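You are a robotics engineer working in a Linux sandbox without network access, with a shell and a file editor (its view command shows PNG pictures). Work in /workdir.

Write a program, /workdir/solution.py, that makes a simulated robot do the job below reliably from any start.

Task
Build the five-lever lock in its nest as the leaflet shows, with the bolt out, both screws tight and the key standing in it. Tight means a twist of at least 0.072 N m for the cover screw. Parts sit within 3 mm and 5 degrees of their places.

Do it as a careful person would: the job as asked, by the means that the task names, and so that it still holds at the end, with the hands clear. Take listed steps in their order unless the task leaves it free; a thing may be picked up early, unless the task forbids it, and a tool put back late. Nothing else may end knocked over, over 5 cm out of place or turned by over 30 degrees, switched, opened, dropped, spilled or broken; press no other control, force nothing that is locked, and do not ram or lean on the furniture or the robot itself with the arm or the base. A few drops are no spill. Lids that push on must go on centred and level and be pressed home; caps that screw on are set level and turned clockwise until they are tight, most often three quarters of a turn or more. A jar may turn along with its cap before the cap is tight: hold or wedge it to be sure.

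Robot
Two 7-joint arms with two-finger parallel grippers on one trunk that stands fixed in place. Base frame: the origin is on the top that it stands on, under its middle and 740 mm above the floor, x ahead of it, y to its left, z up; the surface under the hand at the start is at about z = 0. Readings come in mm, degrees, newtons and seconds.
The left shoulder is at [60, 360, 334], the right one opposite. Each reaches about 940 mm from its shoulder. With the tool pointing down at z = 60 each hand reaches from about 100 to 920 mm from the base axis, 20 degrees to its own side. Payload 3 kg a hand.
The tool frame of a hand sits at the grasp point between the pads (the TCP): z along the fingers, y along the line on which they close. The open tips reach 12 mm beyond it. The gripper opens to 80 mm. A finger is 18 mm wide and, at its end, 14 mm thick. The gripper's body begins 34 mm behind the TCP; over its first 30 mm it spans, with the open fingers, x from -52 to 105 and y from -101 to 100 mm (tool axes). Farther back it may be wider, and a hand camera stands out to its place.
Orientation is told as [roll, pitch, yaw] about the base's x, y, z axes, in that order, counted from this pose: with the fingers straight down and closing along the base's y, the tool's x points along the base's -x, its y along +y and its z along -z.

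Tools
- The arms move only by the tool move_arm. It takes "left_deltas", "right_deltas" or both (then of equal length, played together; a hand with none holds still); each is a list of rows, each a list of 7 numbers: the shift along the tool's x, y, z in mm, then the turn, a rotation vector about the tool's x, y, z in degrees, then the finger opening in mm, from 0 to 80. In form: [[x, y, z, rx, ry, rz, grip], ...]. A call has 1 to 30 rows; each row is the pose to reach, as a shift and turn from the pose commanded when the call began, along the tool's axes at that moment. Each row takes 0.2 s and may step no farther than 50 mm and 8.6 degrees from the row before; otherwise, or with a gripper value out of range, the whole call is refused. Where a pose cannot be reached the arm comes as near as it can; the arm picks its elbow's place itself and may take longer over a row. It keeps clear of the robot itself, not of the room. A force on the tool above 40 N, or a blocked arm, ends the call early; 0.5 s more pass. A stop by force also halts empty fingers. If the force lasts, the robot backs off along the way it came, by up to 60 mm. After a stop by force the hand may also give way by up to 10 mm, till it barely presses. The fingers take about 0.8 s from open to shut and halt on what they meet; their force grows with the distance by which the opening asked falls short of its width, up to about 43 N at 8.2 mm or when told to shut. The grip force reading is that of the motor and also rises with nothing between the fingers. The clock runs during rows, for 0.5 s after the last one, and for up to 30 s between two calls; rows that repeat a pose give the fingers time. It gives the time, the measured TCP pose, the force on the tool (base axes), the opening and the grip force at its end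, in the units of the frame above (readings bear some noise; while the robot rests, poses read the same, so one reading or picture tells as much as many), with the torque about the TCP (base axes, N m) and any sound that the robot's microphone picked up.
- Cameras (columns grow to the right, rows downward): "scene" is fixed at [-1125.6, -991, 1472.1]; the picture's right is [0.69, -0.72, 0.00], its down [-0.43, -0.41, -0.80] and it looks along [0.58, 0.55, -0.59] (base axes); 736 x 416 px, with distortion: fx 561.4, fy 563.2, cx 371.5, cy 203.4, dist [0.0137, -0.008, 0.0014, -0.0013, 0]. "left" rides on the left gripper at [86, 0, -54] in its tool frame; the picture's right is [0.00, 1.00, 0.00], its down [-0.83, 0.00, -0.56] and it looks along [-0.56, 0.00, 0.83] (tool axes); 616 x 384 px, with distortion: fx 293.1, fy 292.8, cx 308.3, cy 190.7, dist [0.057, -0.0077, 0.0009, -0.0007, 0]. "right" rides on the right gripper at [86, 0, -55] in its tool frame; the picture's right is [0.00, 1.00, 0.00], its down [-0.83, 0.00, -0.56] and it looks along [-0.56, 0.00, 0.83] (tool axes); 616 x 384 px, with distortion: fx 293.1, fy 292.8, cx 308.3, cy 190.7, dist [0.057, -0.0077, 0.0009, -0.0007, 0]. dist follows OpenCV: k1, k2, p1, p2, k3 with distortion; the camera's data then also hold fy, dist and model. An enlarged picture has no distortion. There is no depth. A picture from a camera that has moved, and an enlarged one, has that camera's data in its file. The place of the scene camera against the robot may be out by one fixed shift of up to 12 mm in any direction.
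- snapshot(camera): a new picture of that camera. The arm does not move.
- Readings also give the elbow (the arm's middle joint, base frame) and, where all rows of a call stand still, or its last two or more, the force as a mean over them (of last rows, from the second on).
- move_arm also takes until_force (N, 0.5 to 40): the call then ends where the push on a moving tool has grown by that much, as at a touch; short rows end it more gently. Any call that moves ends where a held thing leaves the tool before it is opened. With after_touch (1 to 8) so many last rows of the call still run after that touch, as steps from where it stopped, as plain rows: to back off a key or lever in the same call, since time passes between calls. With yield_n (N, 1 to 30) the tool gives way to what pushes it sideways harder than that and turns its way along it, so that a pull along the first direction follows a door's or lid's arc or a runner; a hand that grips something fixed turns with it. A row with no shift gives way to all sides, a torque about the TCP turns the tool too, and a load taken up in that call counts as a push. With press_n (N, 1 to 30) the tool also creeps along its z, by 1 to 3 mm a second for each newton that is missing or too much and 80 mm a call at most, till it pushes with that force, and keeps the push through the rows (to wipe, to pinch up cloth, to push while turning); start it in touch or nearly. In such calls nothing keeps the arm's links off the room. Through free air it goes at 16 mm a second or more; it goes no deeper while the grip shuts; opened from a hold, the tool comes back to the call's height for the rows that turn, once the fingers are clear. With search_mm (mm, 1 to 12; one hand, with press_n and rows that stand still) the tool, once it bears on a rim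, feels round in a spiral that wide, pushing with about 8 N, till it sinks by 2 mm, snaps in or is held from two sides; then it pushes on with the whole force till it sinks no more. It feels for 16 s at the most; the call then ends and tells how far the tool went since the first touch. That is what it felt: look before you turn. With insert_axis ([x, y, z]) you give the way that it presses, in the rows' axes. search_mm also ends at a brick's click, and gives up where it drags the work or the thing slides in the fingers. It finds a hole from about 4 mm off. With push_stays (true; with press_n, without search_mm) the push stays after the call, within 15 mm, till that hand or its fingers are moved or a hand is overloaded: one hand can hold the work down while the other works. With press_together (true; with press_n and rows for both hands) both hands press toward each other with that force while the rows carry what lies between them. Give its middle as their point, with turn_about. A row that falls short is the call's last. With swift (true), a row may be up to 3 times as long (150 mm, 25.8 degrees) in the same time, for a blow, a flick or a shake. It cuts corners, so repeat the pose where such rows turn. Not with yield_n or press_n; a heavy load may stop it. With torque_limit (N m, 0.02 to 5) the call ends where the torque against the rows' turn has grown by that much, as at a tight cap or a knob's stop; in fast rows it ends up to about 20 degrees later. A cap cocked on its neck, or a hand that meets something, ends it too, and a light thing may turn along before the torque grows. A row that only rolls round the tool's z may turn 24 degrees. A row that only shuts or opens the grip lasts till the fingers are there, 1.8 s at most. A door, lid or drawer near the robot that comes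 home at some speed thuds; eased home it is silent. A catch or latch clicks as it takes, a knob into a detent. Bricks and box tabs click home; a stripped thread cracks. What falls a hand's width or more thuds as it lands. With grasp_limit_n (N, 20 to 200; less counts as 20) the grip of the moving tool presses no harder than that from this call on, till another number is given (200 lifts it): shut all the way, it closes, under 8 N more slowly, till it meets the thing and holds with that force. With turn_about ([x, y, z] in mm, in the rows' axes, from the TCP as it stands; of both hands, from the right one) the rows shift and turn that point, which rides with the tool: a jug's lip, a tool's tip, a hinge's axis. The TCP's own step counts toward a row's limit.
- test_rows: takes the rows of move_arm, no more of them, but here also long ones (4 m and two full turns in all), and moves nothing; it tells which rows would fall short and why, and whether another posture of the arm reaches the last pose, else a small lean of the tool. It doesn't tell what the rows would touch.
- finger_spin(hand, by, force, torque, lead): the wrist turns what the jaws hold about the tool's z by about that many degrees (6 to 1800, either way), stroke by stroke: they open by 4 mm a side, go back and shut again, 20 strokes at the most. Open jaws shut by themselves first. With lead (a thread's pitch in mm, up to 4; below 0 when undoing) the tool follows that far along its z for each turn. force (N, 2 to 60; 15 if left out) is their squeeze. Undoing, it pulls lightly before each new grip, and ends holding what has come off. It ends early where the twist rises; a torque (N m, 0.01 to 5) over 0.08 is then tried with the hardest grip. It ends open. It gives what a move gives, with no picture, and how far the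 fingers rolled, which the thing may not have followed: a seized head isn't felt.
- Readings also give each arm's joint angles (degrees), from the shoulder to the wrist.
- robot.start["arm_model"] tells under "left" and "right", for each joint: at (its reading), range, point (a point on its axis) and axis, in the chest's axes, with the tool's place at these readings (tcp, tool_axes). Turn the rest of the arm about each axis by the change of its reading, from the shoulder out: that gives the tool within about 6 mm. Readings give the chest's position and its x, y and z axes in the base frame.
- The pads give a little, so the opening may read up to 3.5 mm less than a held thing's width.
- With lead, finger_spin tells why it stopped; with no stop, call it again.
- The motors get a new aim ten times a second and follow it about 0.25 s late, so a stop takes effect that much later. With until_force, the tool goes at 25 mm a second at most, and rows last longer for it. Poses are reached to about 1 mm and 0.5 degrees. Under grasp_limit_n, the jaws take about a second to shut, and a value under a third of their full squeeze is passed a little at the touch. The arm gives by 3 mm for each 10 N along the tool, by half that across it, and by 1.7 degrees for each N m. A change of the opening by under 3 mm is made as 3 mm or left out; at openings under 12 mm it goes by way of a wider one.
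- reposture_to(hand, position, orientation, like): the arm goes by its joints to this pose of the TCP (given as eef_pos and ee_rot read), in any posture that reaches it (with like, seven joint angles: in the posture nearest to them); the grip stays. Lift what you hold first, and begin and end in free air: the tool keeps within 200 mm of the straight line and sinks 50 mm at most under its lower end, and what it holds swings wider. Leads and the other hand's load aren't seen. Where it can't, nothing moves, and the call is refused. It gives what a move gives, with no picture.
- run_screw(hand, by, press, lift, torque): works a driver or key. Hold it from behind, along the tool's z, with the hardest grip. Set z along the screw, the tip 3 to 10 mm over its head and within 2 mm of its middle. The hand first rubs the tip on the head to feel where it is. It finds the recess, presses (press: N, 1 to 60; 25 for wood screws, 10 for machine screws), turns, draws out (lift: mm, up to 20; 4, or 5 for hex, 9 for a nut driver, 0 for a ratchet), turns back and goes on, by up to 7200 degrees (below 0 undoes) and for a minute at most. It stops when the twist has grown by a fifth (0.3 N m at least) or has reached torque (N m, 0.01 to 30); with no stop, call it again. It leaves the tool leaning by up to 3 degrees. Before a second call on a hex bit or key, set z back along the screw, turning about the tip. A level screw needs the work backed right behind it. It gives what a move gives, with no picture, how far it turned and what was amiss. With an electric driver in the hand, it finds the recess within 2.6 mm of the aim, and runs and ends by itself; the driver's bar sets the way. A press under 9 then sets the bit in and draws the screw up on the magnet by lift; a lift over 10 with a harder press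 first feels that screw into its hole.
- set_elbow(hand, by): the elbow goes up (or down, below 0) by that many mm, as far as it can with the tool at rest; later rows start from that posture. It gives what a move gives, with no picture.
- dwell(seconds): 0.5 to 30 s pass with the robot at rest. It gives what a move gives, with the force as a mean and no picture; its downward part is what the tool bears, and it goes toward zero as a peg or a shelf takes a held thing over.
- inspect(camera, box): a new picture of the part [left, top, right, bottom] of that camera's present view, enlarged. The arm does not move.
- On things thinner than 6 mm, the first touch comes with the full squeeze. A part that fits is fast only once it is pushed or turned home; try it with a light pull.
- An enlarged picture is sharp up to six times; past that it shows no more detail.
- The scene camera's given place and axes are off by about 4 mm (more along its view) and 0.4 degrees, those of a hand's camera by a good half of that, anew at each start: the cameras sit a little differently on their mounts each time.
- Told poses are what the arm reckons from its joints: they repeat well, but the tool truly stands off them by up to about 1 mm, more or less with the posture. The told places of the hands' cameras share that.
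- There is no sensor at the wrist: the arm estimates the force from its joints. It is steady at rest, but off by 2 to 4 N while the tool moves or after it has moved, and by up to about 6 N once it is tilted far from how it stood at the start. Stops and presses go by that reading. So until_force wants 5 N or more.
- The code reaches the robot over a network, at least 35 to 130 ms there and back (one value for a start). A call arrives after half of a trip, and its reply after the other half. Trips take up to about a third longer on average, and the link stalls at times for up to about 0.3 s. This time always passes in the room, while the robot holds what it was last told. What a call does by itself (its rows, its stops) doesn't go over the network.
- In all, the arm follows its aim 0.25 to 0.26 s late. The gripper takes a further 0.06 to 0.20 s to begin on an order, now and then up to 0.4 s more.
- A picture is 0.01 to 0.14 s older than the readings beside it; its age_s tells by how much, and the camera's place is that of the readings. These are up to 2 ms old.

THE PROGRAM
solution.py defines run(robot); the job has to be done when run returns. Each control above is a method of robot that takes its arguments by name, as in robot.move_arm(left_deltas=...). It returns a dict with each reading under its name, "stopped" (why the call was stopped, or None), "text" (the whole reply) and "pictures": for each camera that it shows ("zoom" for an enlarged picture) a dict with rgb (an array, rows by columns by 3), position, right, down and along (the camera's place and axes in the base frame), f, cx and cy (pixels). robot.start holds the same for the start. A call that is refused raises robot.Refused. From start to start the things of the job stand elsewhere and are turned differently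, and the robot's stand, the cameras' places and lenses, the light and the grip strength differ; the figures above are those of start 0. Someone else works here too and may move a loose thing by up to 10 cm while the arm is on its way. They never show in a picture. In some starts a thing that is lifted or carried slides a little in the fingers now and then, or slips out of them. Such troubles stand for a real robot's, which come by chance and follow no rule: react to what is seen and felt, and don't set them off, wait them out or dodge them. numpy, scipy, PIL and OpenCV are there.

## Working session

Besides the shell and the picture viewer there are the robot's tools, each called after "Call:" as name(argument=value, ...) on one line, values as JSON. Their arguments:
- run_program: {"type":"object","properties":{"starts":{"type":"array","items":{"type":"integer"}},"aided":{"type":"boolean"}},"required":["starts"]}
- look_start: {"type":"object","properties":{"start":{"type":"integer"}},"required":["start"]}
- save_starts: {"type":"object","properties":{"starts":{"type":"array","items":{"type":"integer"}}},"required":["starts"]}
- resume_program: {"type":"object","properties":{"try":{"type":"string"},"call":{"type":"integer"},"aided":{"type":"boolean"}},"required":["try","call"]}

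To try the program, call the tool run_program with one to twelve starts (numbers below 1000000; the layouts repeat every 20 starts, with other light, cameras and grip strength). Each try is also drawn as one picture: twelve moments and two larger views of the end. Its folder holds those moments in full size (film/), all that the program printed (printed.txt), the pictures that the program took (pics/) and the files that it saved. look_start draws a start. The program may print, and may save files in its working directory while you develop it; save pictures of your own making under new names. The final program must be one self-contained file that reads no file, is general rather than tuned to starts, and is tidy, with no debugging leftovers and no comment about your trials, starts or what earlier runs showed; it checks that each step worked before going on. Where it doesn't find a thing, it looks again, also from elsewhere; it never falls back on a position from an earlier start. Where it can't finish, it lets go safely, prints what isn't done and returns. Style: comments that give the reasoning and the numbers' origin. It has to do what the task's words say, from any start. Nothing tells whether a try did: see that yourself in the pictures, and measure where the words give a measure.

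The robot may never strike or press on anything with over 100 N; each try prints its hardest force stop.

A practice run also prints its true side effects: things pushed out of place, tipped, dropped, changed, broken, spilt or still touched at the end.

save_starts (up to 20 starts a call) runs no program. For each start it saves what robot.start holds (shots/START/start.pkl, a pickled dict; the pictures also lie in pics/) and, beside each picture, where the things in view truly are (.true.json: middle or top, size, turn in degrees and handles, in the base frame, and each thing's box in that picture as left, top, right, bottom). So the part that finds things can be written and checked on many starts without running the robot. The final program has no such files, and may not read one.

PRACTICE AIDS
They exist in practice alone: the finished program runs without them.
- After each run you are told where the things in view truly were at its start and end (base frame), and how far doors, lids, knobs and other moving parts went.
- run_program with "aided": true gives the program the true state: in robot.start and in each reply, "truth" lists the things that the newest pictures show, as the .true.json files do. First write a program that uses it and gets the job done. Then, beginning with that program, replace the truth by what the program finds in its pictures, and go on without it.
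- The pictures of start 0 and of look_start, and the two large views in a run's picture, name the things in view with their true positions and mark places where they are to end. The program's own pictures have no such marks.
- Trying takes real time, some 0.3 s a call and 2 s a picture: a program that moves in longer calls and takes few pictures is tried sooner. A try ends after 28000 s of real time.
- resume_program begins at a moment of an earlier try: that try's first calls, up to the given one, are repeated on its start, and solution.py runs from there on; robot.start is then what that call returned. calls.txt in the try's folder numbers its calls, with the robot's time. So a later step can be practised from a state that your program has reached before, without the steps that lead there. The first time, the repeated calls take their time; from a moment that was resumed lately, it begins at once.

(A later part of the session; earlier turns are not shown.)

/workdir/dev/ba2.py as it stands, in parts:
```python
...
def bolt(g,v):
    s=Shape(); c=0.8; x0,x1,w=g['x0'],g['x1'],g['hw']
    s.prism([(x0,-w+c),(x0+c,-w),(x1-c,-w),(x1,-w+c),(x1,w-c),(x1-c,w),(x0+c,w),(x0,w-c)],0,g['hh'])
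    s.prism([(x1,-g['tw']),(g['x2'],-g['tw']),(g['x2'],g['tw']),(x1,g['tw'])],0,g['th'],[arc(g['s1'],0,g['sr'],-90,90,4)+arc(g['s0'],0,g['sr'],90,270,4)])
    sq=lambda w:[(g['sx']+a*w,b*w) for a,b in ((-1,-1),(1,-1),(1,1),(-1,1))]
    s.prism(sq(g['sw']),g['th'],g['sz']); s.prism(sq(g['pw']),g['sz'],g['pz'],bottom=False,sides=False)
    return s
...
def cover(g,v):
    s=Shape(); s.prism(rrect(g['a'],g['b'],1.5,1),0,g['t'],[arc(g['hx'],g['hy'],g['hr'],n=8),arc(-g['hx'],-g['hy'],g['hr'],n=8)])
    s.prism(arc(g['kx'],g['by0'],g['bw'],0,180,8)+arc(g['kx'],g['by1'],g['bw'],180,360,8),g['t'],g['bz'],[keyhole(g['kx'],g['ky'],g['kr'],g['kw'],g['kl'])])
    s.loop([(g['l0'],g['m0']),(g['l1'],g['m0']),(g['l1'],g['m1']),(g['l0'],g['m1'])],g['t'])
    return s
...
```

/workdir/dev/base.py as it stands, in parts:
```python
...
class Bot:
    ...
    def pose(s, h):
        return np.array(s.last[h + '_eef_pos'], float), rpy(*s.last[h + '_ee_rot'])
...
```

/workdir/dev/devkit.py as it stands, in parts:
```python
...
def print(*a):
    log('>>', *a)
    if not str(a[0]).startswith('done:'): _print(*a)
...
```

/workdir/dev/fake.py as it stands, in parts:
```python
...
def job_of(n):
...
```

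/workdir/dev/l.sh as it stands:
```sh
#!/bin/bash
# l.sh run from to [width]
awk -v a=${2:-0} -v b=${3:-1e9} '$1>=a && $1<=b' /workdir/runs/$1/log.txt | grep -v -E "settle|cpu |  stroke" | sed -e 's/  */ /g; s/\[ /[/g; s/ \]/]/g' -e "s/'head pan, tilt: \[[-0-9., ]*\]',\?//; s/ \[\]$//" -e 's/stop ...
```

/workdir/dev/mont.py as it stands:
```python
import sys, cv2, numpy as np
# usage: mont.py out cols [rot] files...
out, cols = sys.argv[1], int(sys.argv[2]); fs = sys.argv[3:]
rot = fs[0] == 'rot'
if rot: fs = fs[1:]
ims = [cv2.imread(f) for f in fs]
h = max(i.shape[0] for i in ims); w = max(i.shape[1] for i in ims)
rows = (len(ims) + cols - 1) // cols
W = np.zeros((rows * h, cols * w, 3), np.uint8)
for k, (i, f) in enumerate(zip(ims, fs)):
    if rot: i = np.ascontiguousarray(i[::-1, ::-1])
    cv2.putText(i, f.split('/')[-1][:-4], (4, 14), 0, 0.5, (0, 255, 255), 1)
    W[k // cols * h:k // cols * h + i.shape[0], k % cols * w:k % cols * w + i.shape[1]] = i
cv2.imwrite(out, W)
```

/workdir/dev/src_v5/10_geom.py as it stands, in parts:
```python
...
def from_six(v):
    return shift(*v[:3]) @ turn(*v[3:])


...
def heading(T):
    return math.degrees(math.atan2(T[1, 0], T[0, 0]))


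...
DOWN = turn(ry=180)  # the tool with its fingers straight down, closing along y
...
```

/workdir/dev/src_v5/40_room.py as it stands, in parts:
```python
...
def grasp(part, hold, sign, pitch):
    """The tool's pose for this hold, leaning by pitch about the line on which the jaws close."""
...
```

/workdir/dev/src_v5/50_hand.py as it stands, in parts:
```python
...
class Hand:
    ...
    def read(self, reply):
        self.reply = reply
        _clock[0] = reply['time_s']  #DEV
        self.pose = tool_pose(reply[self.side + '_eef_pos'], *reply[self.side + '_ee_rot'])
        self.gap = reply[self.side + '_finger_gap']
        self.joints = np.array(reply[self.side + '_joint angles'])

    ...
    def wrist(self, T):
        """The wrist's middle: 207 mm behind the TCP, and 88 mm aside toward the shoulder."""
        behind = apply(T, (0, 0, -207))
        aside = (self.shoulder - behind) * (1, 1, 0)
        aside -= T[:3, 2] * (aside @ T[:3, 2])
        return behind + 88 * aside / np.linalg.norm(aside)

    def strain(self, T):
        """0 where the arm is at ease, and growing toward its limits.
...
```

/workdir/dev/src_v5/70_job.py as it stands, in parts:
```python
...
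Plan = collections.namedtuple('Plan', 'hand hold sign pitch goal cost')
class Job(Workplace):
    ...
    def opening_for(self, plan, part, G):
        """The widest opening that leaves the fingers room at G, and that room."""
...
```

View /workdir/runs/049_start128/film.png

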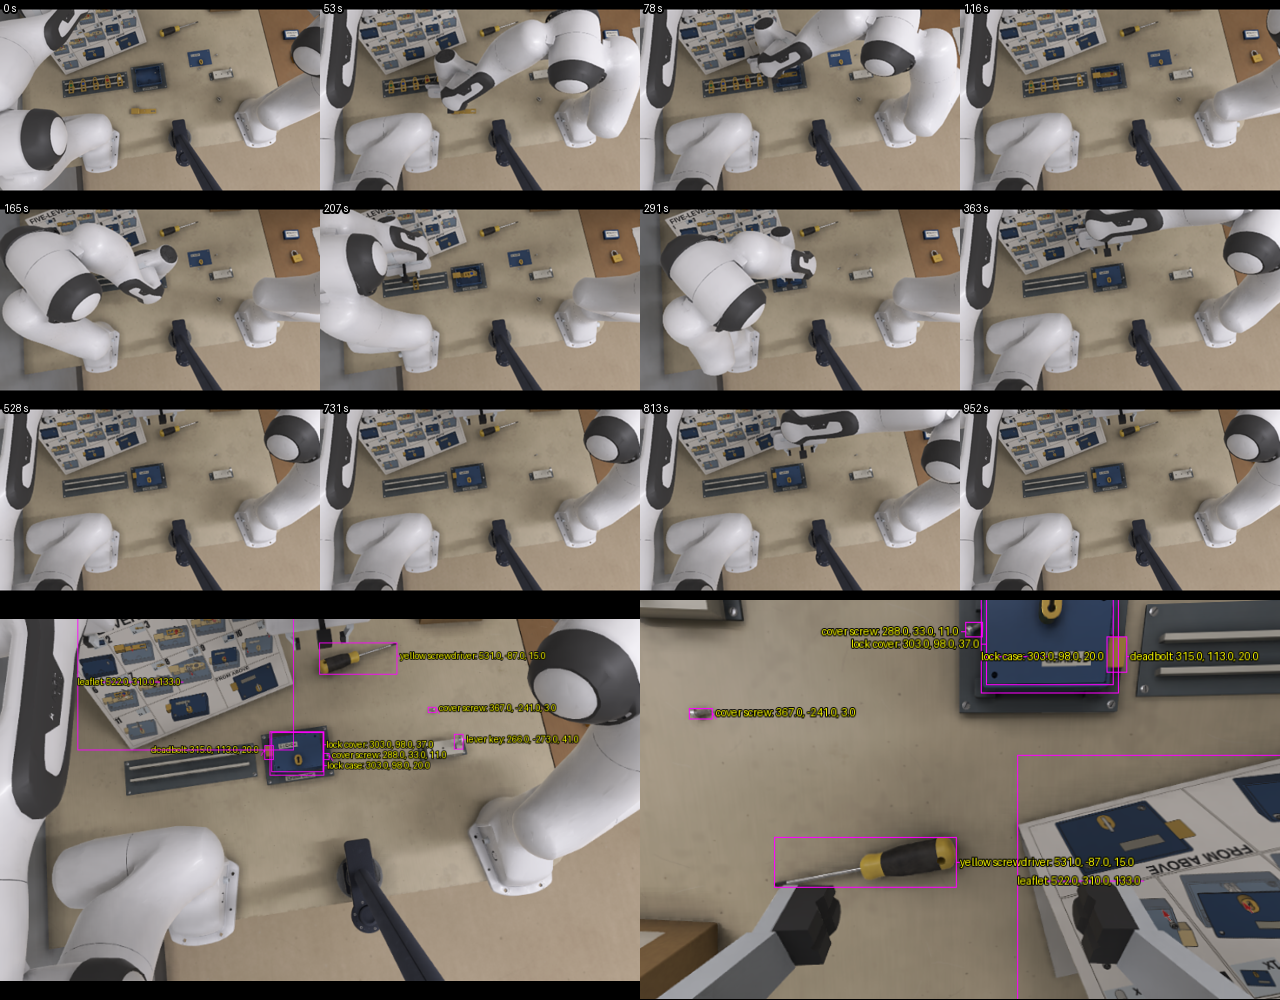

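```bash
cd /workdir; python3 dev/mont.py /tmp/m.png 2 runs/049_start128/058*.jpg runs/049_start128/059*.jpg runs/049_start128/073*.jpg runs/049_start128/077*.jpg; dev/l.sh 049_start133 0 1e9 200 | grep -A42 "put in screw 1" | cut -c1-200
```

```text
 327.9 ===== put in screw 1 t 327.9
 327.9 plan screw 1 right hold (0, -6, -3.7) pitch 50 yaw -16 -> -30 lean 50 cost 12.3 room 1.8 1.9 [371.9 -326.71 4.5 -40.07 69.41 50.38]
 342.8 056_screw_1 q 0.73 [241.39 -355.7 4.14 -49.73 65.66 61.7]
 344.8 057_screw_1_stereo q 0.72 [241.44 -355.59 4.2 -49.71 65.22 62.42] flat
 349.4 ! right [249.3 -361.6 14.8] miss [0.73 -0.32 0.39] F [1.0, 1.9, 3.9] gap 30.8 0.1 q [16 23 -18 156 20 54 -8] [ "TOUCH row 6
 353.3 grip short -0.2 off [-0.73 -0.09 -0.54] right [249.4 -361.6 14.8] miss [0.1 0. -0.3] F [0.9, 2.0, 2.6] gap 3.1 22.1 q [16 23 -18 156 20 54 -8]
 353.3 >> the fingers did not shut on the screw 1
 358.6 spots 0.20(237,-360)
 358.6 059_screw_1 q 0.51 [237.21 -361.03 16. -0.08 0. 4.98]
 358.6 060_screw_1 q 0.54 [237.46 -360.24 8.2 -101.19 -148.66 -1.15]
 358.6 061_screw_1 q 0.53 [237.38 -360.72 8.2 101.24 148.72 -0.11]
 358.6 062_screw_1 q 0.51 [237.4 -360.7 8.2 101.18 148.63 0.16]
 358.6 063_screw_1 q 0.51 [237.38 -360.75 8.2 101.13 148.55 -0.34]
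 358.6 spots 0.32(237,-359)
 358.6 065_screw_1 q 0.54 [237.57 -360.54 8.21 154. 92.58 -0.58]
 358.6 066_screw_1 q 0.49 [237.32 -360.97 16. 0.58 1.24 -179.98]
 358.6 067_screw_1 q 0.50 [237.36 -361.01 16. 0.02 1.35 -179.98]
 358.6 068_screw_1 q 0.52 [237.42 -360.67 8.2 101.17 148.62 0.66]
 358.6 069_screw_1 q 0.51 [237.37 -361. 16. -0. 1.17 -179.98]
 392.8 070_screw_1_stereo q 0.52 [237.56 -360.6 5.6 179.97 0.67 -0.] flat
 392.8 plan screw 1 right hold (0, 0, 1.5) pitch 50 yaw -45 -> 45 lean 50 cost 13.6 room 2.3 2.2 [370. -330. 4.2 127.28 127.28 -0.]
 425.1 071_screw_1 q 0.55 [237.66 -360.78 4.71 160.28 -81.64 0.78]
 427.9 072_screw_1_stereo q 0.60 [237.99 -361.12 6.92 179.98 0. 0.07] flat
 434.7 grip short 0.5 off [0.55 -0.33 -0.55] right [240.1 -363.7 18.7] miss [-0.18 -0.28 0.55] F [1.2, 1.2, 2.2] gap 3.5 22.9 q [11 22 -23 160 40 55 -9]
 434.7 >> the fingers did not shut on the screw 1
 440.7 spots 0.19(236,-366)
 440.7 074_screw_1 q 0.51 [237.96 -366.19 30.2 81.28 -159.51 0.35]
 440.7 075_screw_1 q 0.51 [238.08 -366.11 8.2 -145.1 -106.4 0.17]
 440.7 076_screw_1 q 0.47 [237.98 -366.15 16. -0.05 -0.53 175.]
 440.7 077_screw_1 q 0.47 [237.99 -366.16 16. 0.16 -0.61 175.]
 440.7 078_screw_1 q 0.48 [237.97 -366.17 16. -0.17 -0.63 174.99]
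 440.7 spots 0.31(239,-365)
 440.7 080_screw_1 q 0.50 [237.91 -366.09 30.21 -117.92 -135.67 1.02]
 440.7 081_screw_1 q 0.48 [237.99 -365.97 30.2 -126.49 -127.59 1.02]
 440.7 082_screw_1 q 0.48 [237.98 -365.98 30.2 -126.5 -127.6 0.99]
 440.7 083_screw_1 q 0.48 [237.94 -366.31 16. -0.54 0.14 -4.99]
 440.7 084_screw_1 q 0.52 [238.09 -366.22 8.19 8.6 179.18 1.12]
 471.4 085_screw_1_stereo q 0.54 [238.07 -366.01 4.01 179.07 -0.7 0.89] TILTED (flat 0.49)
 471.4 plan screw 1 right hold (0, 0, 1.5) pitch 45 yaw -45 -> 45 lean 46 cost 15.2 room 1.7 2.1 [370. -330. 4.2 127.28 127.28 -0.]
 503.1 086_screw_1 q 0.57 [237.95 -366.41 4.03 178.73 -5.45 1.75]
 505.3 087_screw_1_stereo q 0.58 [238.44 -366.61 5.71 179.99 0.29 -0.05] flat
 512.1 grip short 0.9 off [0.55 -0.11 -0.76] right [240.1 -368.4 16.9] miss [0.03 -0.18 0.45] F [1.5, -0.9, 0.9] gap 15.0 20.6 q [11 19 -22 163 40 49 -8]
 512.1 >> the fingers did not shut on the screw 1
```

View /tmp/m.png

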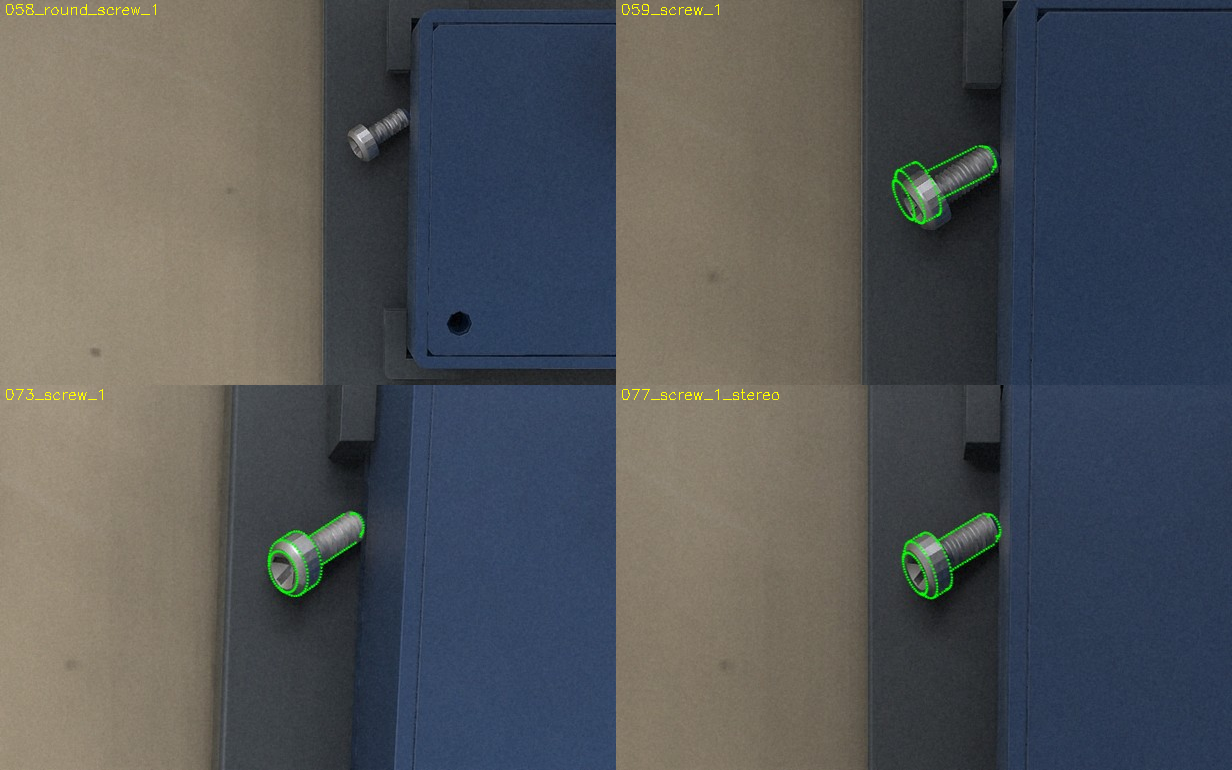

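```bash
cd /workdir; ls runs/049_start133 | grep -E "panorama|screw" | grep jpg | head -20 | tr '\n' ' '; python3 dev/mont.py /tmp/m.png 2 runs/049_start133/056*.jpg runs/049_start133/058*.jpg runs/049_start133/060*.jpg runs/049_start133/072*.jpg runs/049_start133/073*.jpg runs/049_start133/087*.jpg
```

```text
004_screw_1.jpg 005_screw_2.jpg 006_panorama.jpg 007_panorama.jpg 056_screw_1.jpg 057_screw_1_stereo.jpg 058_round_screw_1.jpg 059_screw_1.jpg 060_screw_1.jpg 061_screw_1.jpg 062_screw_1.jpg 063_screw_1.jpg 064_round_screw_1.jpg 065_screw_1.jpg 066_screw_1.jpg 067_screw_1.jpg 068_screw_1.jpg 069_screw_1.jpg 070_screw_1_stereo.jpg 071_screw_1.jpg 
```

View /tmp/m.png

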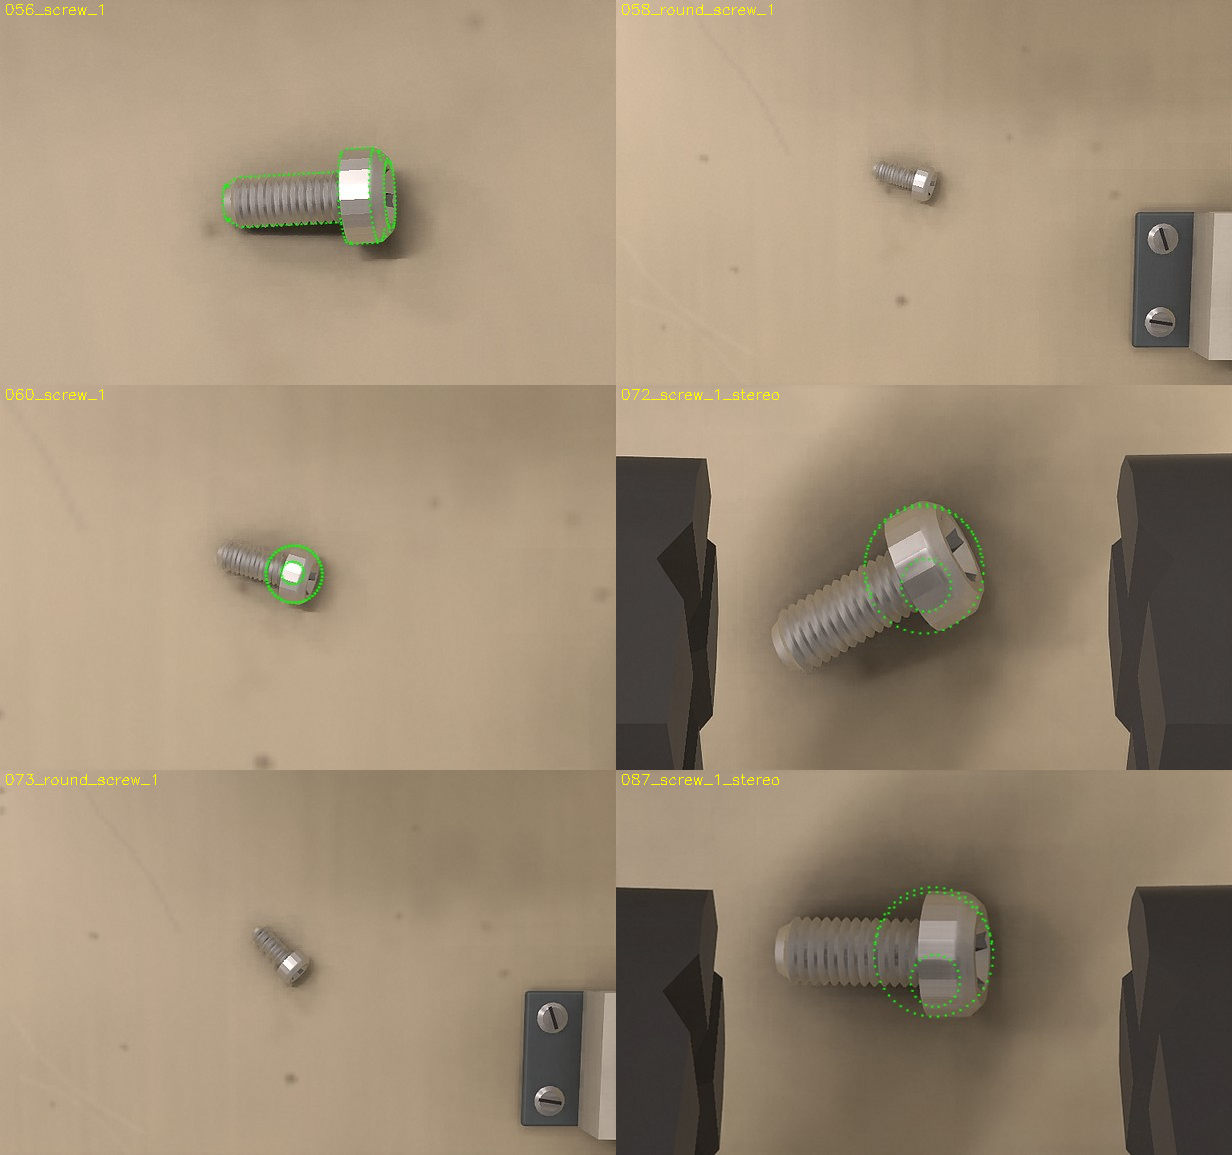

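```bash
cd /workdir; dev/l.sh 049_start134 0 1e9 200 | grep -A52 "put in red" | cut -c1-200
```

```text
 102.6 ===== put in red lever t 102.6
 102.6 plan red lever left hold (-47, 0, 1) pitch 20 yaw 2 -> -89 lean 20 cost 3.2 room 4.4 1.0 
 106.9 foretold [80. 17. -50. 160. 43. 39. -10.] [92. 13. -64. 160. 36. 38. -5.]
 109.7 limber left 0.3 [92. 13. -64. 160. 36. 38. -5.] [25. 5. -3. 162. 15. 33. 10.] 
 109.7 015_red_lever q 0.97 [332.63 242.8 13.16 0.15 -0.08 2.03]
 111.0 016_red_lever_stereo q 0.97 [332.64 242.71 13.12 0.02 0. 2.04] flat
 116.3 grip short -0.2 off [-0.27 -0.39 -0.02] left [284.7 240.6 26.1] miss [0.27 -0.38 -0.05] F [1.1, 1.1, 0.2] gap 23.0 22.0 q [26 10 2 166 26 23 5]
 122.5 ! left [277.8 70.7 64.4] miss [0.37 -0.39 -0.31] F [0.3, 1.0, 0.7] gap 0.0 17.5 q [43 12 12 150 -20 38 -11] [ 'stopped in row 20 (left hand): the held thing left the tool; the commanded pose is
 122.5 >> the red lever slipped out of the fingers
 129.6 018_red_lever q 0.99 [281.61 21.86 14.94 0.76 -0.8 -84.49]
 131.9 019_red_lever_stereo q 1.00 [281.72 21.87 14.93 0.04 -0.07 -84.5] flat
 131.9 020_case q 0.88 [302.76 47.8 0.63 -0.03 0.01 -90.07] change [0.13 -0.25 0.1 0.04 0.04 0.03]
 131.9 plan red lever right hold (-47, 0, 1) pitch 20 yaw 95 -> 91 lean 20 cost 5.1 room 1.0 0.9 
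 136.5 limber left 0.4 [31. -9. 4. 145. 16. 65. 26.] [14. -9. 20. 145. 19. 66. 23.] 
 142.8 limber right 0.3 [-43. -3. -16. 108. -1. 75. -4.] [-15. -4. -43. 108. -3. 75. -2.] 
 151.3 021_red_lever q 0.99 [281.06 22.75 14. 0.54 -0.41 -84.47]
 152.9 022_red_lever_stereo q 0.98 [281. 22.71 14.02 0.07 -0.07 -84.47] flat
 163.0 grip short 0.7 off [0.39 2.17 -0.96] right [274.4 68. 28.1] miss [-2.16 -0.24 0.91] F [-7.1, -2.2, 4.3] gap 27.7 21.8 q [56 30 9 126 -21 44 -13]
 163.0 >> the fingers did not shut on the red lever
 170.8 024_red_lever q 0.99 [280.15 20.82 14.37 -3. 0.58 -86.23]
 172.7 025_red_lever_stereo q 1.00 [280.19 20.86 13.17 -0.06 -0.18 -86.22] flat
 172.7 026_case q 0.84 [303.67 47.99 -0.1 0.06 -0.06 -89.96] change [-0.18 0.91 -0.72 0.1 0.01 0.12]
 172.7 plan red lever right hold (-47, 0, 1) pitch 20 yaw 94 -> 92 lean 20 cost 5.5 room 0.5 0.9 
 178.7 027_red_lever q 0.99 [279.25 21.98 13.9 0.37 -0.6 -86.2]
 180.1 028_red_lever_stereo q 0.98 [279.17 21.94 13.94 0.15 -0.03 -86.17] flat
 189.8 grip short 0.8 off [0.5 1.8 -0.9] right [274.3 67.3 28.] miss [-1.79 -0.28 1.1] F [-6.1, -1.1, 4.8] gap 27.4 22.0 q [55 30 10 126 -22 44 -11]
 189.8 >> the fingers did not shut on the red lever
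 197.4 030_red_lever q 0.99 [280.02 20.38 14.47 -0.83 -1.08 -86.23]
 199.8 031_red_lever_stereo q 1.00 [279.99 20.44 13.03 -0.05 -0.15 -86.25] flat
 199.8 032_case q 0.88 [303.36 48.11 -0.31 0.07 -0.05 -89.92] change [-0.13 -0.31 -0.21 0. 0.02 0.04]
 199.8 plan red lever left hold (-47, 0, 1) pitch 10 yaw -86 -> -88 lean 10 cost 4.8 room 1.8 1.0 
 215.6 033_red_lever q 0.96 [279.72 21.29 14.67 0.21 -0.59 -86.33]
 217.2 034_red_lever_stereo q 0.97 [279.72 21.33 14.68 0.15 -0.17 -86.27] flat
 227.4 grip short 0.7 off [-0.37 -1.88 -0.64] left [274.8 67.3 27.3] miss [-1.84 -0.6 0.46] F [-6.5, -0.6, 3.9] gap 27.2 21.7 q [33 18 16 153 -34 21 -4]
 227.4 >> the fingers did not shut on the red lever
 235.0 036_red_lever q 1.00 [279.56 20.24 15.62 -2.33 -0.4 -86.77]
 237.8 037_red_lever_stereo q 1.00 [279.48 20.26 14.48 -0.14 -0.06 -86.75] flat
 237.8 038_case q 0.87 [303.23 47.99 0.96 -0. -0.03 -89.99] change [0.12 -0.13 1.27 -0.06 -0.03 -0.07]
 237.8 plan red lever left hold (-47, 0, 1) pitch 10 yaw -87 -> -88 lean 10 cost 5.1 room 1.9 1.0 
 245.0 039_red_lever q 0.96 [279.55 20.83 14.6 0.29 -0.51 -86.83]
 246.5 040_red_lever_stereo q 0.96 [279.51 20.9 14.76 0.17 -0.08 -86.78] flat
 256.6 grip short 0.9 off [0.43 -2.13 -0.61] left [274.7 67.7 27.5] miss [-2.15 0.2 0.64] F [-6.0, 1.0, 3.9] gap 27.2 22.1 q [33 18 17 153 -34 21 -5]
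 256.6 >> the fingers did not shut on the red lever
 264.4 042_red_lever q 1.00 [279.58 20.22 15.45 -1.64 -0.76 -86.85]
 267.0 043_red_lever_stereo q 1.00 [279.5 20.22 14.37 -0.09 -0.01 -86.84] flat
 267.0 044_case q 0.87 [303.24 48.01 0.69 0. -0.02 -89.93] change [-0.02 0.01 -0.26 -0. 0. 0.06]
 267.0 plan red lever left hold (-47, 0, 1) pitch 10 yaw -87 -> -88 lean 10 cost 5.8 room 1.8 1.0 
 274.7 045_red_lever q 0.97 [279.41 20.7 14.67 0.26 -0.64 -86.92]
 276.1 046_red_lever_stereo q 0.97 [279.35 20.86 15.03 0.18 -0.02 -86.85] flat
 286.2 grip short 0.7 off [0.5 -2.04 -0.63] left [274.7 67.8 27.8] miss [-2.06 0.27 0.28] F [-6.4, -0.6, -0.5] gap 27.2 21.8 q [32 18 17 153 -35 21 -4]
 286.2 >> the fingers did not shut on the red lever
 294.0 048_red_lever q 1.00 [279.29 19.76 14.07 -4.12 6.06 -86.75]
 296.6 049_red_lever_stereo q 1.00 [279.51 19.73 14.95 0.04 -0.04 -86.79] flat
```

```bash
cd /workdir; python3 dev/mont.py /tmp/m.png 2 runs/049_start134/017*.jpg runs/049_start134/022*.jpg runs/049_start134/034*.jpg runs/049_start134/038*.jpg
```

```text
(no output)
```

View /tmp/m.png

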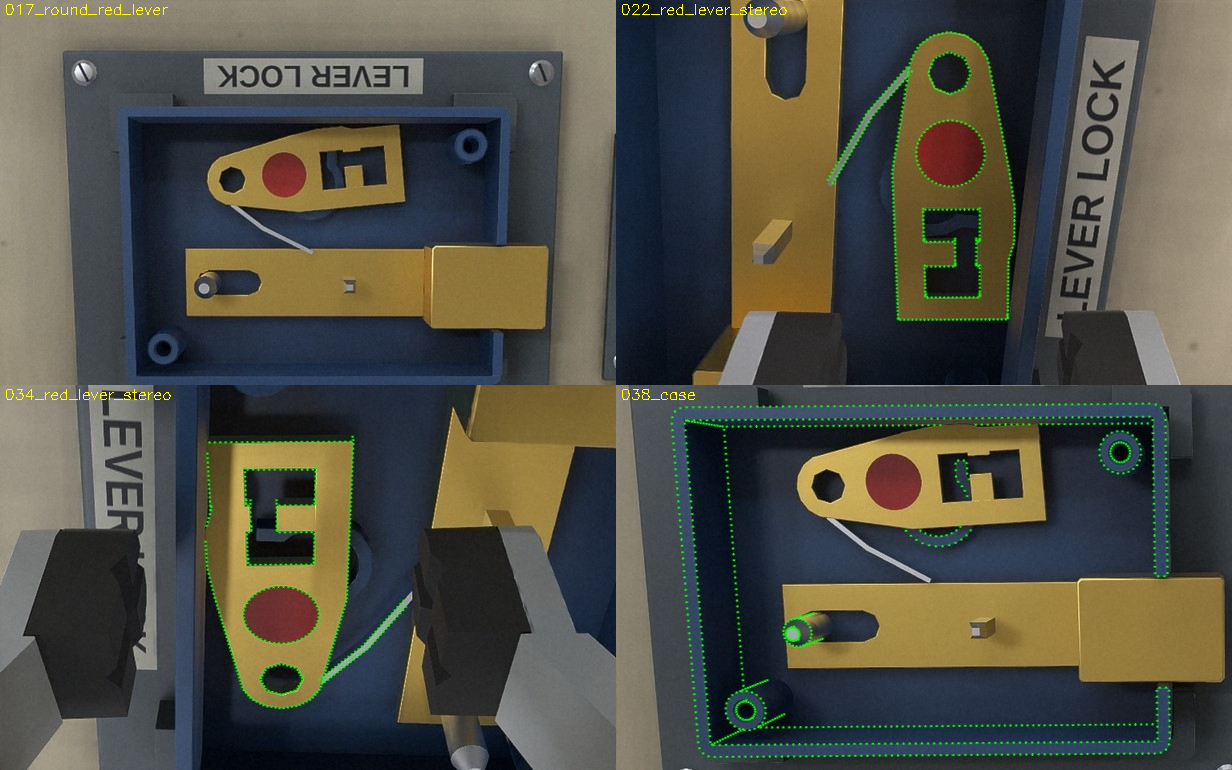

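```bash
cd /workdir; cat dev/fake.py; cat dev/lib.py; cat dev/p4.py | head -40; dev/l.sh 049_start133 0 60 150 | grep -E "survey|screw|case"
```

```text
exec(open('/workdir/dev/lib.py').read())
class Fake:
    Refused=KeyError
    def __init__(s,n): s.start=loadp(f'/workdir/shots/{n}/start.pkl')
def job_of(n):
    job=Job(Fake(n)); screws=list(job.screws)
    for t in truth_of(n):
        c,a,name=np.array(t['centre'],float),t['yaw'],t['name']
        T=frame((c[0],c[1],0))@turn(rz=a)
        if name=='lock case':
            job.case.pose=job.nest.pose=T; job.room.corner=T@ROOM_CORNER; job.rack.pose=shift(3,255)@T; job.block.pose=shift(-40,-345)@T
        elif name=='deadbolt': job.bolt.pose=T
        elif name.endswith('dot lever'): next(l for l in job.levers if l.colour==name.split('-')[0]).pose=T@shift(22.5,-5.5,12)
        elif 'curtain' in name: job.curtain.pose=T@shift(0,1.95)
        elif name=='lock cover': job.cover.pose=T
        elif name=='lever key': job.key.pose=T@shift(0,0,3)
        elif name=='cover screw' and screws:
            s=screws.pop(0); s.pose=frame((c[0],c[1],c[2]-4))@turn(rz=a+180)@shift(3.5)@s.rests[0]
        elif name=='leaflet': job.leaflet.pose=T@turn(rz=90)
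        elif name=='stock carton': job.carton.pose=T
        elif 'screwdriver' in name: job.driver.pose=T@turn(rz=180)@shift(-102)@job.driver.rests[0]
    return job
import sys,glob,pickle,os,time,json
for f in sorted(glob.glob('/workdir/src/[1-7]*.py')): exec(compile(open(f).read(),f,'exec'))
_clock=[0]
def log(*a): print(*a)
def keep(*a): pass
def keep_all(*a): pass
def show(*a): pass
def mishap(h,p,o): return p,o
import types
SHAPES={k:v for k,v in [*globals().items(),*LEVERS.items()] if isinstance(v,Shape)}
def loadp(f): return pickle.load(open(f,'rb'))
def overlay(view, items, S=2):
    im=cv2.resize(view.rgb[...,::-1],None,fx=S,fy=S,interpolation=cv2.INTER_CUBIC)
    for it in items:
        shape,T=it[:2]; col=it[2] if len(it)>2 else (0,255,0)
        k=view.visible(shape,T, it[3] if len(it)>3 else ())
        for u,v in view.project(apply(T,shape.points[k])):
            cv2.circle(im,(int(round(((u+.5)*S-.5)*16)),int(round(((v+.5)*S-.5)*16))),14,col,-1,cv2.LINE_AA,4)
    return im
def stack(ims, cols, out):
    h=max(i.shape[0] for i in ims); w=max(i.shape[1] for i in ims); rows=(len(ims)+cols-1)//cols
    W=np.zeros((rows*h,cols*w,3),np.uint8)
    for k,i in enumerate(ims): W[k//cols*h:k//cols*h+i.shape[0],k%cols*w:k%cols*w+i.shape[1]]=i
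    cv2.imwrite(out,W)
np.set_printoptions(precision=2,suppress=True,linewidth=160)

def loadv(f):
    d=loadp(f); p=d['pic']
    if 'png' in p: p['rgb']=cv2.imdecode(p['png'],1)
    v=View(p,d['eye'],types.SimpleNamespace(gap=d['gap']),d['tool']); v.poses=d['poses']; v.scr=[(SHAPES[n],T) for n,T in d.get('screens',[]) if n]
    return v
def truth_of(s):
    out={}
    for f in sorted(glob.glob(f'/workdir/shots/{s%20}/pics/*.true.json')):
        tr=json.load(open(f)); tr=tr if isinstance(tr,list) else tr.get('things',tr)
        for t in tr: out[(t['name'],tuple(t['centre']))]=t
    return list(out.values())

def pano(tiles, full):
    """offline stand-in for Hand.panorama"""
    f=2*full.focal; c=(full.centre+.5)*2-.5; size=full.size*2
    rgb=cv2.resize(full.rgb,tuple(size),interpolation=cv2.INTER_CUBIC)
    for t in tiles:
        k=f/t.focal; M=np.array([[k,0,c[0]-k*t.centre[0]],[0,k,c[1]-k*t.centre[1]]])
        cv2.warpAffine(t.rgb,M,tuple(size),rgb,cv2.INTER_LINEAR,cv2.BORDER_TRANSPARENT)
    v=View(dict(rgb=rgb,f=f,cx=c[0],cy=c[1]),full.eye,full.hand,full.tool)
    return v
def survey_of(s):
    fs=sorted(glob.glob(f'/workdir/runs/037_start{s}/0*.pkl')); V=[loadv(f) for f in fs]
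    return V[0],V[1],pano(V[3:7],V[2]),pano(V[8:12],V[7])
exec(open('dev/fake.py').read())
for L in (0,4,17):
    job=job_of(L); print(L, job.room.corner[:3,3], job.room.corner[:2,0], job.room.corner[:2,1])
    h=job.right; A=tool_pose((340, -830, 430), yaw=-55); B=tool_pose((260,job.case.pose[1,3]+200,80),pitch=10,yaw=-178)
    t=time.time(); w=job.way(h,A,B,60); print(len(w), np.array([T[:3,3] for T in w[::4]]).round().tolist(), min(job.room.to_walls(h.body(T,60)) for T in w), max(h.strain(T) for T in w), time.time()-t)
    h=job.left
    for q in ([-102,43,132,156,-36,62,5],[-49,9,99,158,-23,24,-19],[2,-40,5,145,0,79,-34],[20,-47,-18,136,-13,90,8],[17,-47,-16,136,-12,90,6]): print(q, round(job.elbow_room(h,np.array(q,float))), round(job.awkwardness(h,np.array(q,float)),1))
 12.3 survey leaflet [510.58 327.27 0.52 -0.82 0.18 1.44] merit 1.20 q 0.64
 12.3 survey carton [649.5 -340.3 -0.3 0.45 -0.01 -94.4] merit 1.57 q 0.95
 12.3 survey nest [303.01 98.86 0.01 -0.01 -0. -89.78] merit 1.48 q 0.77
 12.3 001_case q 0.93 [303.16 98.88 0.67 0.17 -0.19 -89.86]
 12.3 survey rack [307.47 353.32 -0.02 -0.08 -0.08 -89.88] merit 1.40 q 0.81
 12.3 survey red lever [329.76 293.19 12.03 0.03 0.03 -0.25] merit 1.49 q 0.88
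 12.3 survey green lever [331.91 463.19 12.02 0.05 0.02 -2.84] merit 1.45 q 0.84
 12.3 survey white lever [332.2 235.63 12.04 0.03 0.02 7.47] merit 1.40 q 0.83
 12.3 survey blue lever [332.08 407. 12.02 0.03 0.01 -0.63] merit 1.49 q 0.85
 12.3 survey black lever [332.14 351.29 12.02 0.03 0.02 3.03] merit 1.46 q 0.84
 12.3 survey cover [379.32 -61.33 0.33 0.42 0.06 -80.86] merit 1.64 q 0.94
 12.3 survey key block [263.43 -246.65 -0.01 -0.04 0.04 89.81] merit 1.30 q 0.75
 12.3 survey screwdriver [543.15 -45.73 6. 51.69 75.49 -54.46] merit 0.72 q 0.41
 12.3 survey screwdriver [583.48 -159.92 6.04 -83.3 54.82 87.93] merit 1.37 q 0.92
 12.3 survey bolt [255.63 -79.25 -0.04 -0.01 -0.01 -104.94] merit 1.25 q 0.78
 12.3 survey curtain [203.54 200.19 -0. -0.03 -0.01 -85.25] merit 1.17 q 0.65
 12.3 004_screw_1 q 0.69 [241.07 -355.34 4.22 -49.39 65.34 62.04]
 12.3 005_screw_2 q 0.48 [400.96 -601.19 4.53 -108.69 6.42 136.64]
```

```bash
cd /workdir; grep -B6 -A3 "stopped on its way" runs/049_start127/log.txt | sed 's/  */ /g' | cut -c1-420; echo; dev/l.sh 049_start131 0 1e9 180 | grep -A48 "put in cover" | cut -c1-180
```

```text
 10.0 plan bolt left hold (-39.35, 0, 12) pitch 10 yaw 7 -> 0 lean 10 cost 2.8 room 1.6 8.0 
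 44.5 test left left hand would fall short: row 8, 9, 10, 11, 12 (row 8: the arm would meet the robot's body; short by 19.0 mm and 0.0 degrees; another posture of the arm reaches the last pose)
 44.5 test left left hand would fall short: row 8, 9, 10 (row 8: the arm would meet the robot's body; short by 19.0 mm and 0.0 degrees; no clear posture reaches the last pose from here; it does with the tool turned by [-12.0, 9.0, 2.0] degrees ab
 44.5 plan bolt left hold (-39.35, 0, 12) pitch -10 yaw -173 -> -180 lean 10 cost 3.3 room 2.1 8.0 
 48.8 limber left 0.4 [ 11. -11. 18. 119. 19. 102. 26.] [ 54. -12. -22. 120. 14. 100. 32.] 
 56.2 ! left [ 236.2 -317.3 102.5] miss [10.46 12.9 36.14] F [0.7, -0.5, -0.5] gap 49.0 0.1 q [ 38 55 46 88 -34 55 -77] ['stopped in row 6 (left hand): the arm was blocked (arm near the other arm); the commanded pose is now the measured one']
 56.2 >> the left arm was stopped on its way
 59.2 plan bolt left hold (-39.35, 0, 12) pitch 10 yaw 7 -> 0 lean 10 cost 2.4 room 1.6 8.0 
 59.2 test left left hand would fall short: row 4, 5, 6, 7, 8, 9, 10, 11, 12, 13, 14, 15, 16, 17, 18 (row 4: the arm would meet the robot's body; short by 1.0 mm and 3.0 degrees; another posture of the arm reaches the last pose)
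 59.2 test left left hand would fall short: row 4, 5, 6, 7, 8, 9, 10, 11, 12 (row 4: the arm would meet the robot's body; short by 1.0 mm and 3.0 degrees; no clear posture reaches the last pose from here; it does with the tool turned by [-12.0, 9

 250.6 ===== put in cover t 250.6
 250.6 plan cover right hold (1, -23, 9) pitch 20 yaw 84 -> -180 lean 20 cost 0.9 room 4.8 7.3 
 262.7 050_cover q 0.94 [437.08 -314.74 -0.37 0.04 -0.07 173.57]
 263.9 051_cover_stereo q 0.95 [437.07 -314.64 -0.37 -0.01 0.08 173.52] flat
 271.1 grip short -0.1 off [-0.47 0.27 0.07] right [438.6 -289.8 17.6] miss [-0.73 -0.01 -0.27] F [0.0, -1.1, 1.0] gap 16.7 28.2 q [12 21 -1 148 -48 26 -26]
 281.9 053_case q 0.52 [301.36 47.56 0.16 0.01 -0.08 -90.08] change [1.32 -1.59 -0.18 0.12 -0.09 -0.11]
 285.3 054_cover_held q 0.92 [300.88 47.76 36.85 -2.61 2.46 -89.56] change [0.3 0.04 0.21 -0.15 -2.95 -0.17]
 289.4 seat off [-0.71 0.37 0.7]
 292.6 055_cover q 0.89 [301.16 48.79 30.84 1.52 1.15 -90.22]
 292.6 placed cover off [0.6 -1.97 0.4 0.24 1.7 -0.24]
 292.6 >> the cover does not look seated
 303.7 057_cover q 0.96 [301.87 50. 31.07 0.81 1.29 -90.12]
 306.5 058_cover_stereo q 0.91 [301.7 50.1 30.38 1.04 0.65 -90.03] flat
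 306.5 059_case q 0.92 [302.21 48.34 -0.02 -0.01 0.05 -90.12] change [1.05 -0.92 -0.46 -0.04 0.03 -0.13]
 306.5 plan cover right hold (1, -23, 9) pitch 20 yaw 0 -> 0 lean 20 cost 0.2 room 7.5 6.2 
 311.4 060_cover q 0.94 [302.24 50.31 31.19 1.17 1.03 -90.15]
 313.2 061_cover_stereo q 0.86 [302.26 50.26 31.14 1.35 0.64 -90.06] flat
 319.9 grip short 0.0 off [0.85 -0.29 0.29] right [279.8 48.6 48.9] miss [-0.9 -0.29 0.12] F [0.5, -2.0, -0.1] gap 16.7 27.8 q [37 24 20 136 17 33 41]
 326.8 063_case q 0.65 [302.22 48.45 0.14 -0.07 0.17 -90.07] change [-0.11 0.01 0.16 -0.12 0.04 0.05]
 330.2 064_cover_held q 0.92 [301.15 48.56 38.69 0.38 0.45 -90.14] change [0.23 -0.01 -0.02 -0.1 -0.03 0.32]
 333.5 seat off [-0.14 0.13 -0.27]
 336.3 065_cover q 0.95 [302.3 48.68 29.53 -0.21 -0.03 -90.09]
 336.3 placed cover off [-0.27 0. -0.62 0.03 -0.22 -0.02]
 336.3 >> done: put in the cover
 336.3 ===== put in screw 1 t 336.3
 336.3 plan screw 1 left hold (0, 0, 1.5) pitch -30 yaw 13 -> -120 lean 47 cost 5.7 room 2.3 0.3 
 336.3 uneasy left 3.3 [62. 30. 4. 122. -59. 37. 129.]
 336.3 uneasy left 3.3 [62. 30. 4. 122. -59. 37. 129.]
 336.3 plan screw 1 right hold (0, 0, 1.5) pitch -30 yaw 13 -> -120 lean 47 cost 9.2 room 2.3 0.3 
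 336.3 uneasy right 4.4 [97. 31. -43. 172. 0. -35. 49.]
 336.3 uneasy right 4.4 [97. 31. -43. 172. 0. -35. 49.]
 336.3 plan screw 1 right hold (0, 0, 1.5) pitch 50 yaw 13 -> 0 lean 50 cost 3.9 room 2.3 2.4 [276.2 -150. 4.5 -112.05 0. 140.87]
 348.9 066_screw_1 q 0.80 [290.06 -140.87 3.25 106.37 11.29 -132.79]
 351.1 067_screw_1_stereo q 0.81 [290.44 -140.74 -1.86 105.96 11.15 -133.24] flat
 351.1 >> the screw 1 needs another grasp
 355.1 >> no hand can grasp the screw 1
 373.2 spots 0.19(289,-141)
 373.2 069_screw_1 q 0.75 [289.98 -141.14 2.44 107.92 14.69 -135.35]
 373.2 070_screw_1 q 0.74 [290.18 -141.19 8.67 106.58 11.57 -131.12]
 373.2 071_screw_1 q 0.74 [289.97 -141.14 2.41 108.01 15.07 -135.21]
 373.2 072_screw_1 q 0.74 [289.97 -141.14 2.38 107.91 14.66 -134.83]
 373.2 073_screw_1 q 0.73 [289.97 -141.14 2.52 107.93 14.84 -134.95]
 389.1 074_screw_1_stereo q 0.74 [289.97 -141.12 5.18 105.98 11.18 -133.21] flat
 389.1 plan screw 1 left hold (0, 0, 1.5) pitch -30 yaw 12 -> -120 lean 47 cost 5.6 room 2.4 0.3 
 389.1 uneasy left 3.3 [62. 30. 3. 122. -60. 36. 129.]
 389.1 uneasy left 3.3 [62. 30. 3. 122. -60. 36. 129.]
 389.1 plan screw 1 left hold (0, 0, 1.5) pitch 40 yaw -168 -> 150 lean 37 cost 6.0 room 0.6 1.0 
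 410.0 limber left 0.9 [57. 33. 23. 121. -70. 57. -35.] [101. 32. -23. 123. -47. 39. -46.] 
 410.0 075_screw_1 q 0.83 [292.11 -140.79 4.76 106.62 11.48 -132.63]
```

```bash
cd /workdir; export OPENBLAS_NUM_THREADS=1; cat > dev/p5.py <<'E'
exec(open('dev/fake.py').read())
job=job_of(13); s=job.screws[0]
s.pose=from_six([241.07,-355.34,4.22,-49.39,65.34,62.04]); print(s.pose[:3,2], job.key.pose[:3,3], job.block.pose[:3,3])
job.cover.pose=None; job.bolt.pose=None
for hold in s.holds[:1]+s.holds[4:5]:
  for sign in (1,-1):
    for pitch in (50,45,40,30,20,10,0,-10,-25,-30):
        G=grasp(s,hold,sign,pitch)
        print(hold.point,sign,pitch,'yaw %.0f'%heading(G@DOWN),[(h.side,'%.1f'%h.strain(G),'span %.0f'%np.linalg.norm(h.wrist(G)-h.shoulder),'room %.1f'%job.opening_for(Plan(h,hold,sign,pitch,None,None),s,G)[1]) for h in job.hands])
E
python3 dev/p5.py
```

```text
[0.27 0.94 0.22] [ 266. -273.    3.] [ 263. -247.    0.]
(0, 0, 1.5) 1 50 yaw 74 [('left', '3.4', 'span 580', 'room -14.1'), ('right', '0.4', 'span 254', 'room -14.1')]
(0, 0, 1.5) 1 45 yaw 74 [('left', '3.4', 'span 582', 'room -12.5'), ('right', '1.6', 'span 236', 'room -12.5')]
(0, 0, 1.5) 1 40 yaw 74 [('left', '3.3', 'span 585', 'room -7.6'), ('right', '2.8', 'span 219', 'room -7.6')]
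(0, 0, 1.5) 1 30 yaw 74 [('left', '3.3', 'span 595', 'room -4.5'), ('right', 'inf', 'span 189', 'room -4.5')]
(0, 0, 1.5) 1 20 yaw 74 [('left', '3.3', 'span 610', 'room -0.6'), ('right', 'inf', 'span 167', 'room -0.6')]
(0, 0, 1.5) 1 10 yaw 74 [('left', '3.3', 'span 631', 'room 2.3'), ('right', 'inf', 'span 154', 'room -8.2')]
(0, 0, 1.5) 1 0 yaw 74 [('left', '3.6', 'span 659', 'room 1.3'), ('right', 'inf', 'span 148', 'room -20.6')]
(0, 0, 1.5) 1 -10 yaw 74 [('left', '5.6', 'span 689', 'room -2.5'), ('right', 'inf', 'span 146', 'room -29.3')]
(0, 0, 1.5) 1 -25 yaw 74 [('left', 'inf', 'span 739', 'room -4.5'), ('right', 'inf', 'span 153', 'room -32.8')]
(0, 0, 1.5) 1 -30 yaw 74 [('left', 'inf', 'span 756', 'room -4.6'), ('right', 'inf', 'span 159', 'room -30.2')]
(0, 0, 1.5) -1 50 yaw -106 [('left', 'inf', 'span 828', 'room -12.3'), ('right', '6.0', 'span 204', 'room -12.3')]
(0, 0, 1.5) -1 45 yaw -106 [('left', 'inf', 'span 810', 'room -8.8'), ('right', 'inf', 'span 189', 'room -17.9')]
(0, 0, 1.5) -1 40 yaw -106 [('left', 'inf', 'span 792', 'room -5.1'), ('right', 'inf', 'span 177', 'room -24.3')]
(0, 0, 1.5) -1 30 yaw -106 [('left', 'inf', 'span 756', 'room -4.6'), ('right', 'inf', 'span 159', 'room -30.2')]
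(0, 0, 1.5) -1 20 yaw -106 [('left', 'inf', 'span 722', 'room -4.7'), ('right', 'inf', 'span 149', 'room -33.0')]
(0, 0, 1.5) -1 10 yaw -106 [('left', '2.3', 'span 689', 'room -2.5'), ('right', 'inf', 'span 146', 'room -29.3')]
(0, 0, 1.5) -1 0 yaw -106 [('left', '0.2', 'span 659', 'room -3.7'), ('right', 'inf', 'span 148', 'room -20.6')]
(0, 0, 1.5) -1 -10 yaw -106 [('left', '0.0', 'span 631', 'room -3.2'), ('right', 'inf', 'span 154', 'room -8.2')]
(0, 0, 1.5) -1 -25 yaw -106 [('left', '0.0', 'span 602', 'room -8.2'), ('right', 'inf', 'span 177', 'room -8.2')]
(0, 0, 1.5) -1 -30 yaw -106 [('left', '0.0', 'span 595', 'room -13.6'), ('right', 'inf', 'span 189', 'room -13.6')]
(0, 0, -3.7) 1 50 yaw -16 [('left', 'inf', 'span 772', 'room -0.4'), ('right', '0.0', 'span 305', 'room -0.4')]
(0, 0, -3.7) 1 45 yaw -16 [('left', 'inf', 'span 760', 'room -2.7'), ('right', '0.0', 'span 285', 'room -2.7')]
(0, 0, -3.7) 1 40 yaw -16 [('left', 'inf', 'span 748', 'room -2.9'), ('right', '0.0', 'span 266', 'room -2.9')]
(0, 0, -3.7) 1 30 yaw -16 [('left', 'inf', 'span 723', 'room -3.2'), ('right', '2.2', 'span 226', 'room -3.2')]
(0, 0, -3.7) 1 20 yaw -16 [('left', '3.0', 'span 701', 'room -4.5'), ('right', 'inf', 'span 192', 'room -4.5')]
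(0, 0, -3.7) 1 10 yaw -16 [('left', '1.7', 'span 681', 'room -1.4'), ('right', 'inf', 'span 164', 'room -1.4')]
(0, 0, -3.7) 1 0 yaw -16 [('left', '0.5', 'span 663', 'room -5.6'), ('right', 'inf', 'span 147', 'room -22.0')]
(0, 0, -3.7) 1 -10 yaw -16 [('left', '0.0', 'span 648', 'room -18.2'), ('right', 'inf', 'span 144', 'room -54.9')]
(0, 0, -3.7) 1 -25 yaw -16 [('left', '0.0', 'span 632', 'room -39.6'), ('right', 'inf', 'span 164', 'room -92.6')]
(0, 0, -3.7) 1 -30 yaw -16 [('left', '0.0', 'span 628', 'room -54.1'), ('right', 'inf', 'span 174', 'room -101.1')]
(0, 0, -3.7) -1 50 yaw 164 [('left', '0.0', 'span 623', 'room -69.4'), ('right', 'inf', 'span 200', 'room -85.2')]
(0, 0, -3.7) -1 45 yaw 164 [('left', '0.0', 'span 622', 'room -65.9'), ('right', 'inf', 'span 196', 'room -88.2')]
(0, 0, -3.7) -1 40 yaw 164 [('left', '0.0', 'span 623', 'room -69.2'), ('right', 'inf', 'span 190', 'room -94.4')]
(0, 0, -3.7) -1 30 yaw 164 [('left', '0.0', 'span 628', 'room -54.1'), ('right', 'inf', 'span 174', 'room -101.1')]
(0, 0, -3.7) -1 20 yaw 164 [('left', '0.0', 'span 636', 'room -23.5'), ('right', 'inf', 'span 155', 'room -81.5')]
(0, 0, -3.7) -1 10 yaw 164 [('left', '0.0', 'span 648', 'room -2.5'), ('right', 'inf', 'span 144', 'room -54.9')]
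(0, 0, -3.7) -1 0 yaw 164 [('left', '0.5', 'span 663', 'room -2.3'), ('right', 'inf', 'span 147', 'room -22.0')]
(0, 0, -3.7) -1 -10 yaw 164 [('left', '1.7', 'span 681', 'room -1.4'), ('right', 'inf', 'span 164', 'room -1.4')]
(0, 0, -3.7) -1 -25 yaw 164 [('left', '3.8', 'span 712', 'room -3.4'), ('right', '3.4', 'span 208', 'room -3.4')]
(0, 0, -3.7) -1 -30 yaw 164 [('left', 'inf', 'span 723', 'room -3.2'), ('right', '2.2', 'span 226', 'room -3.2')]
```

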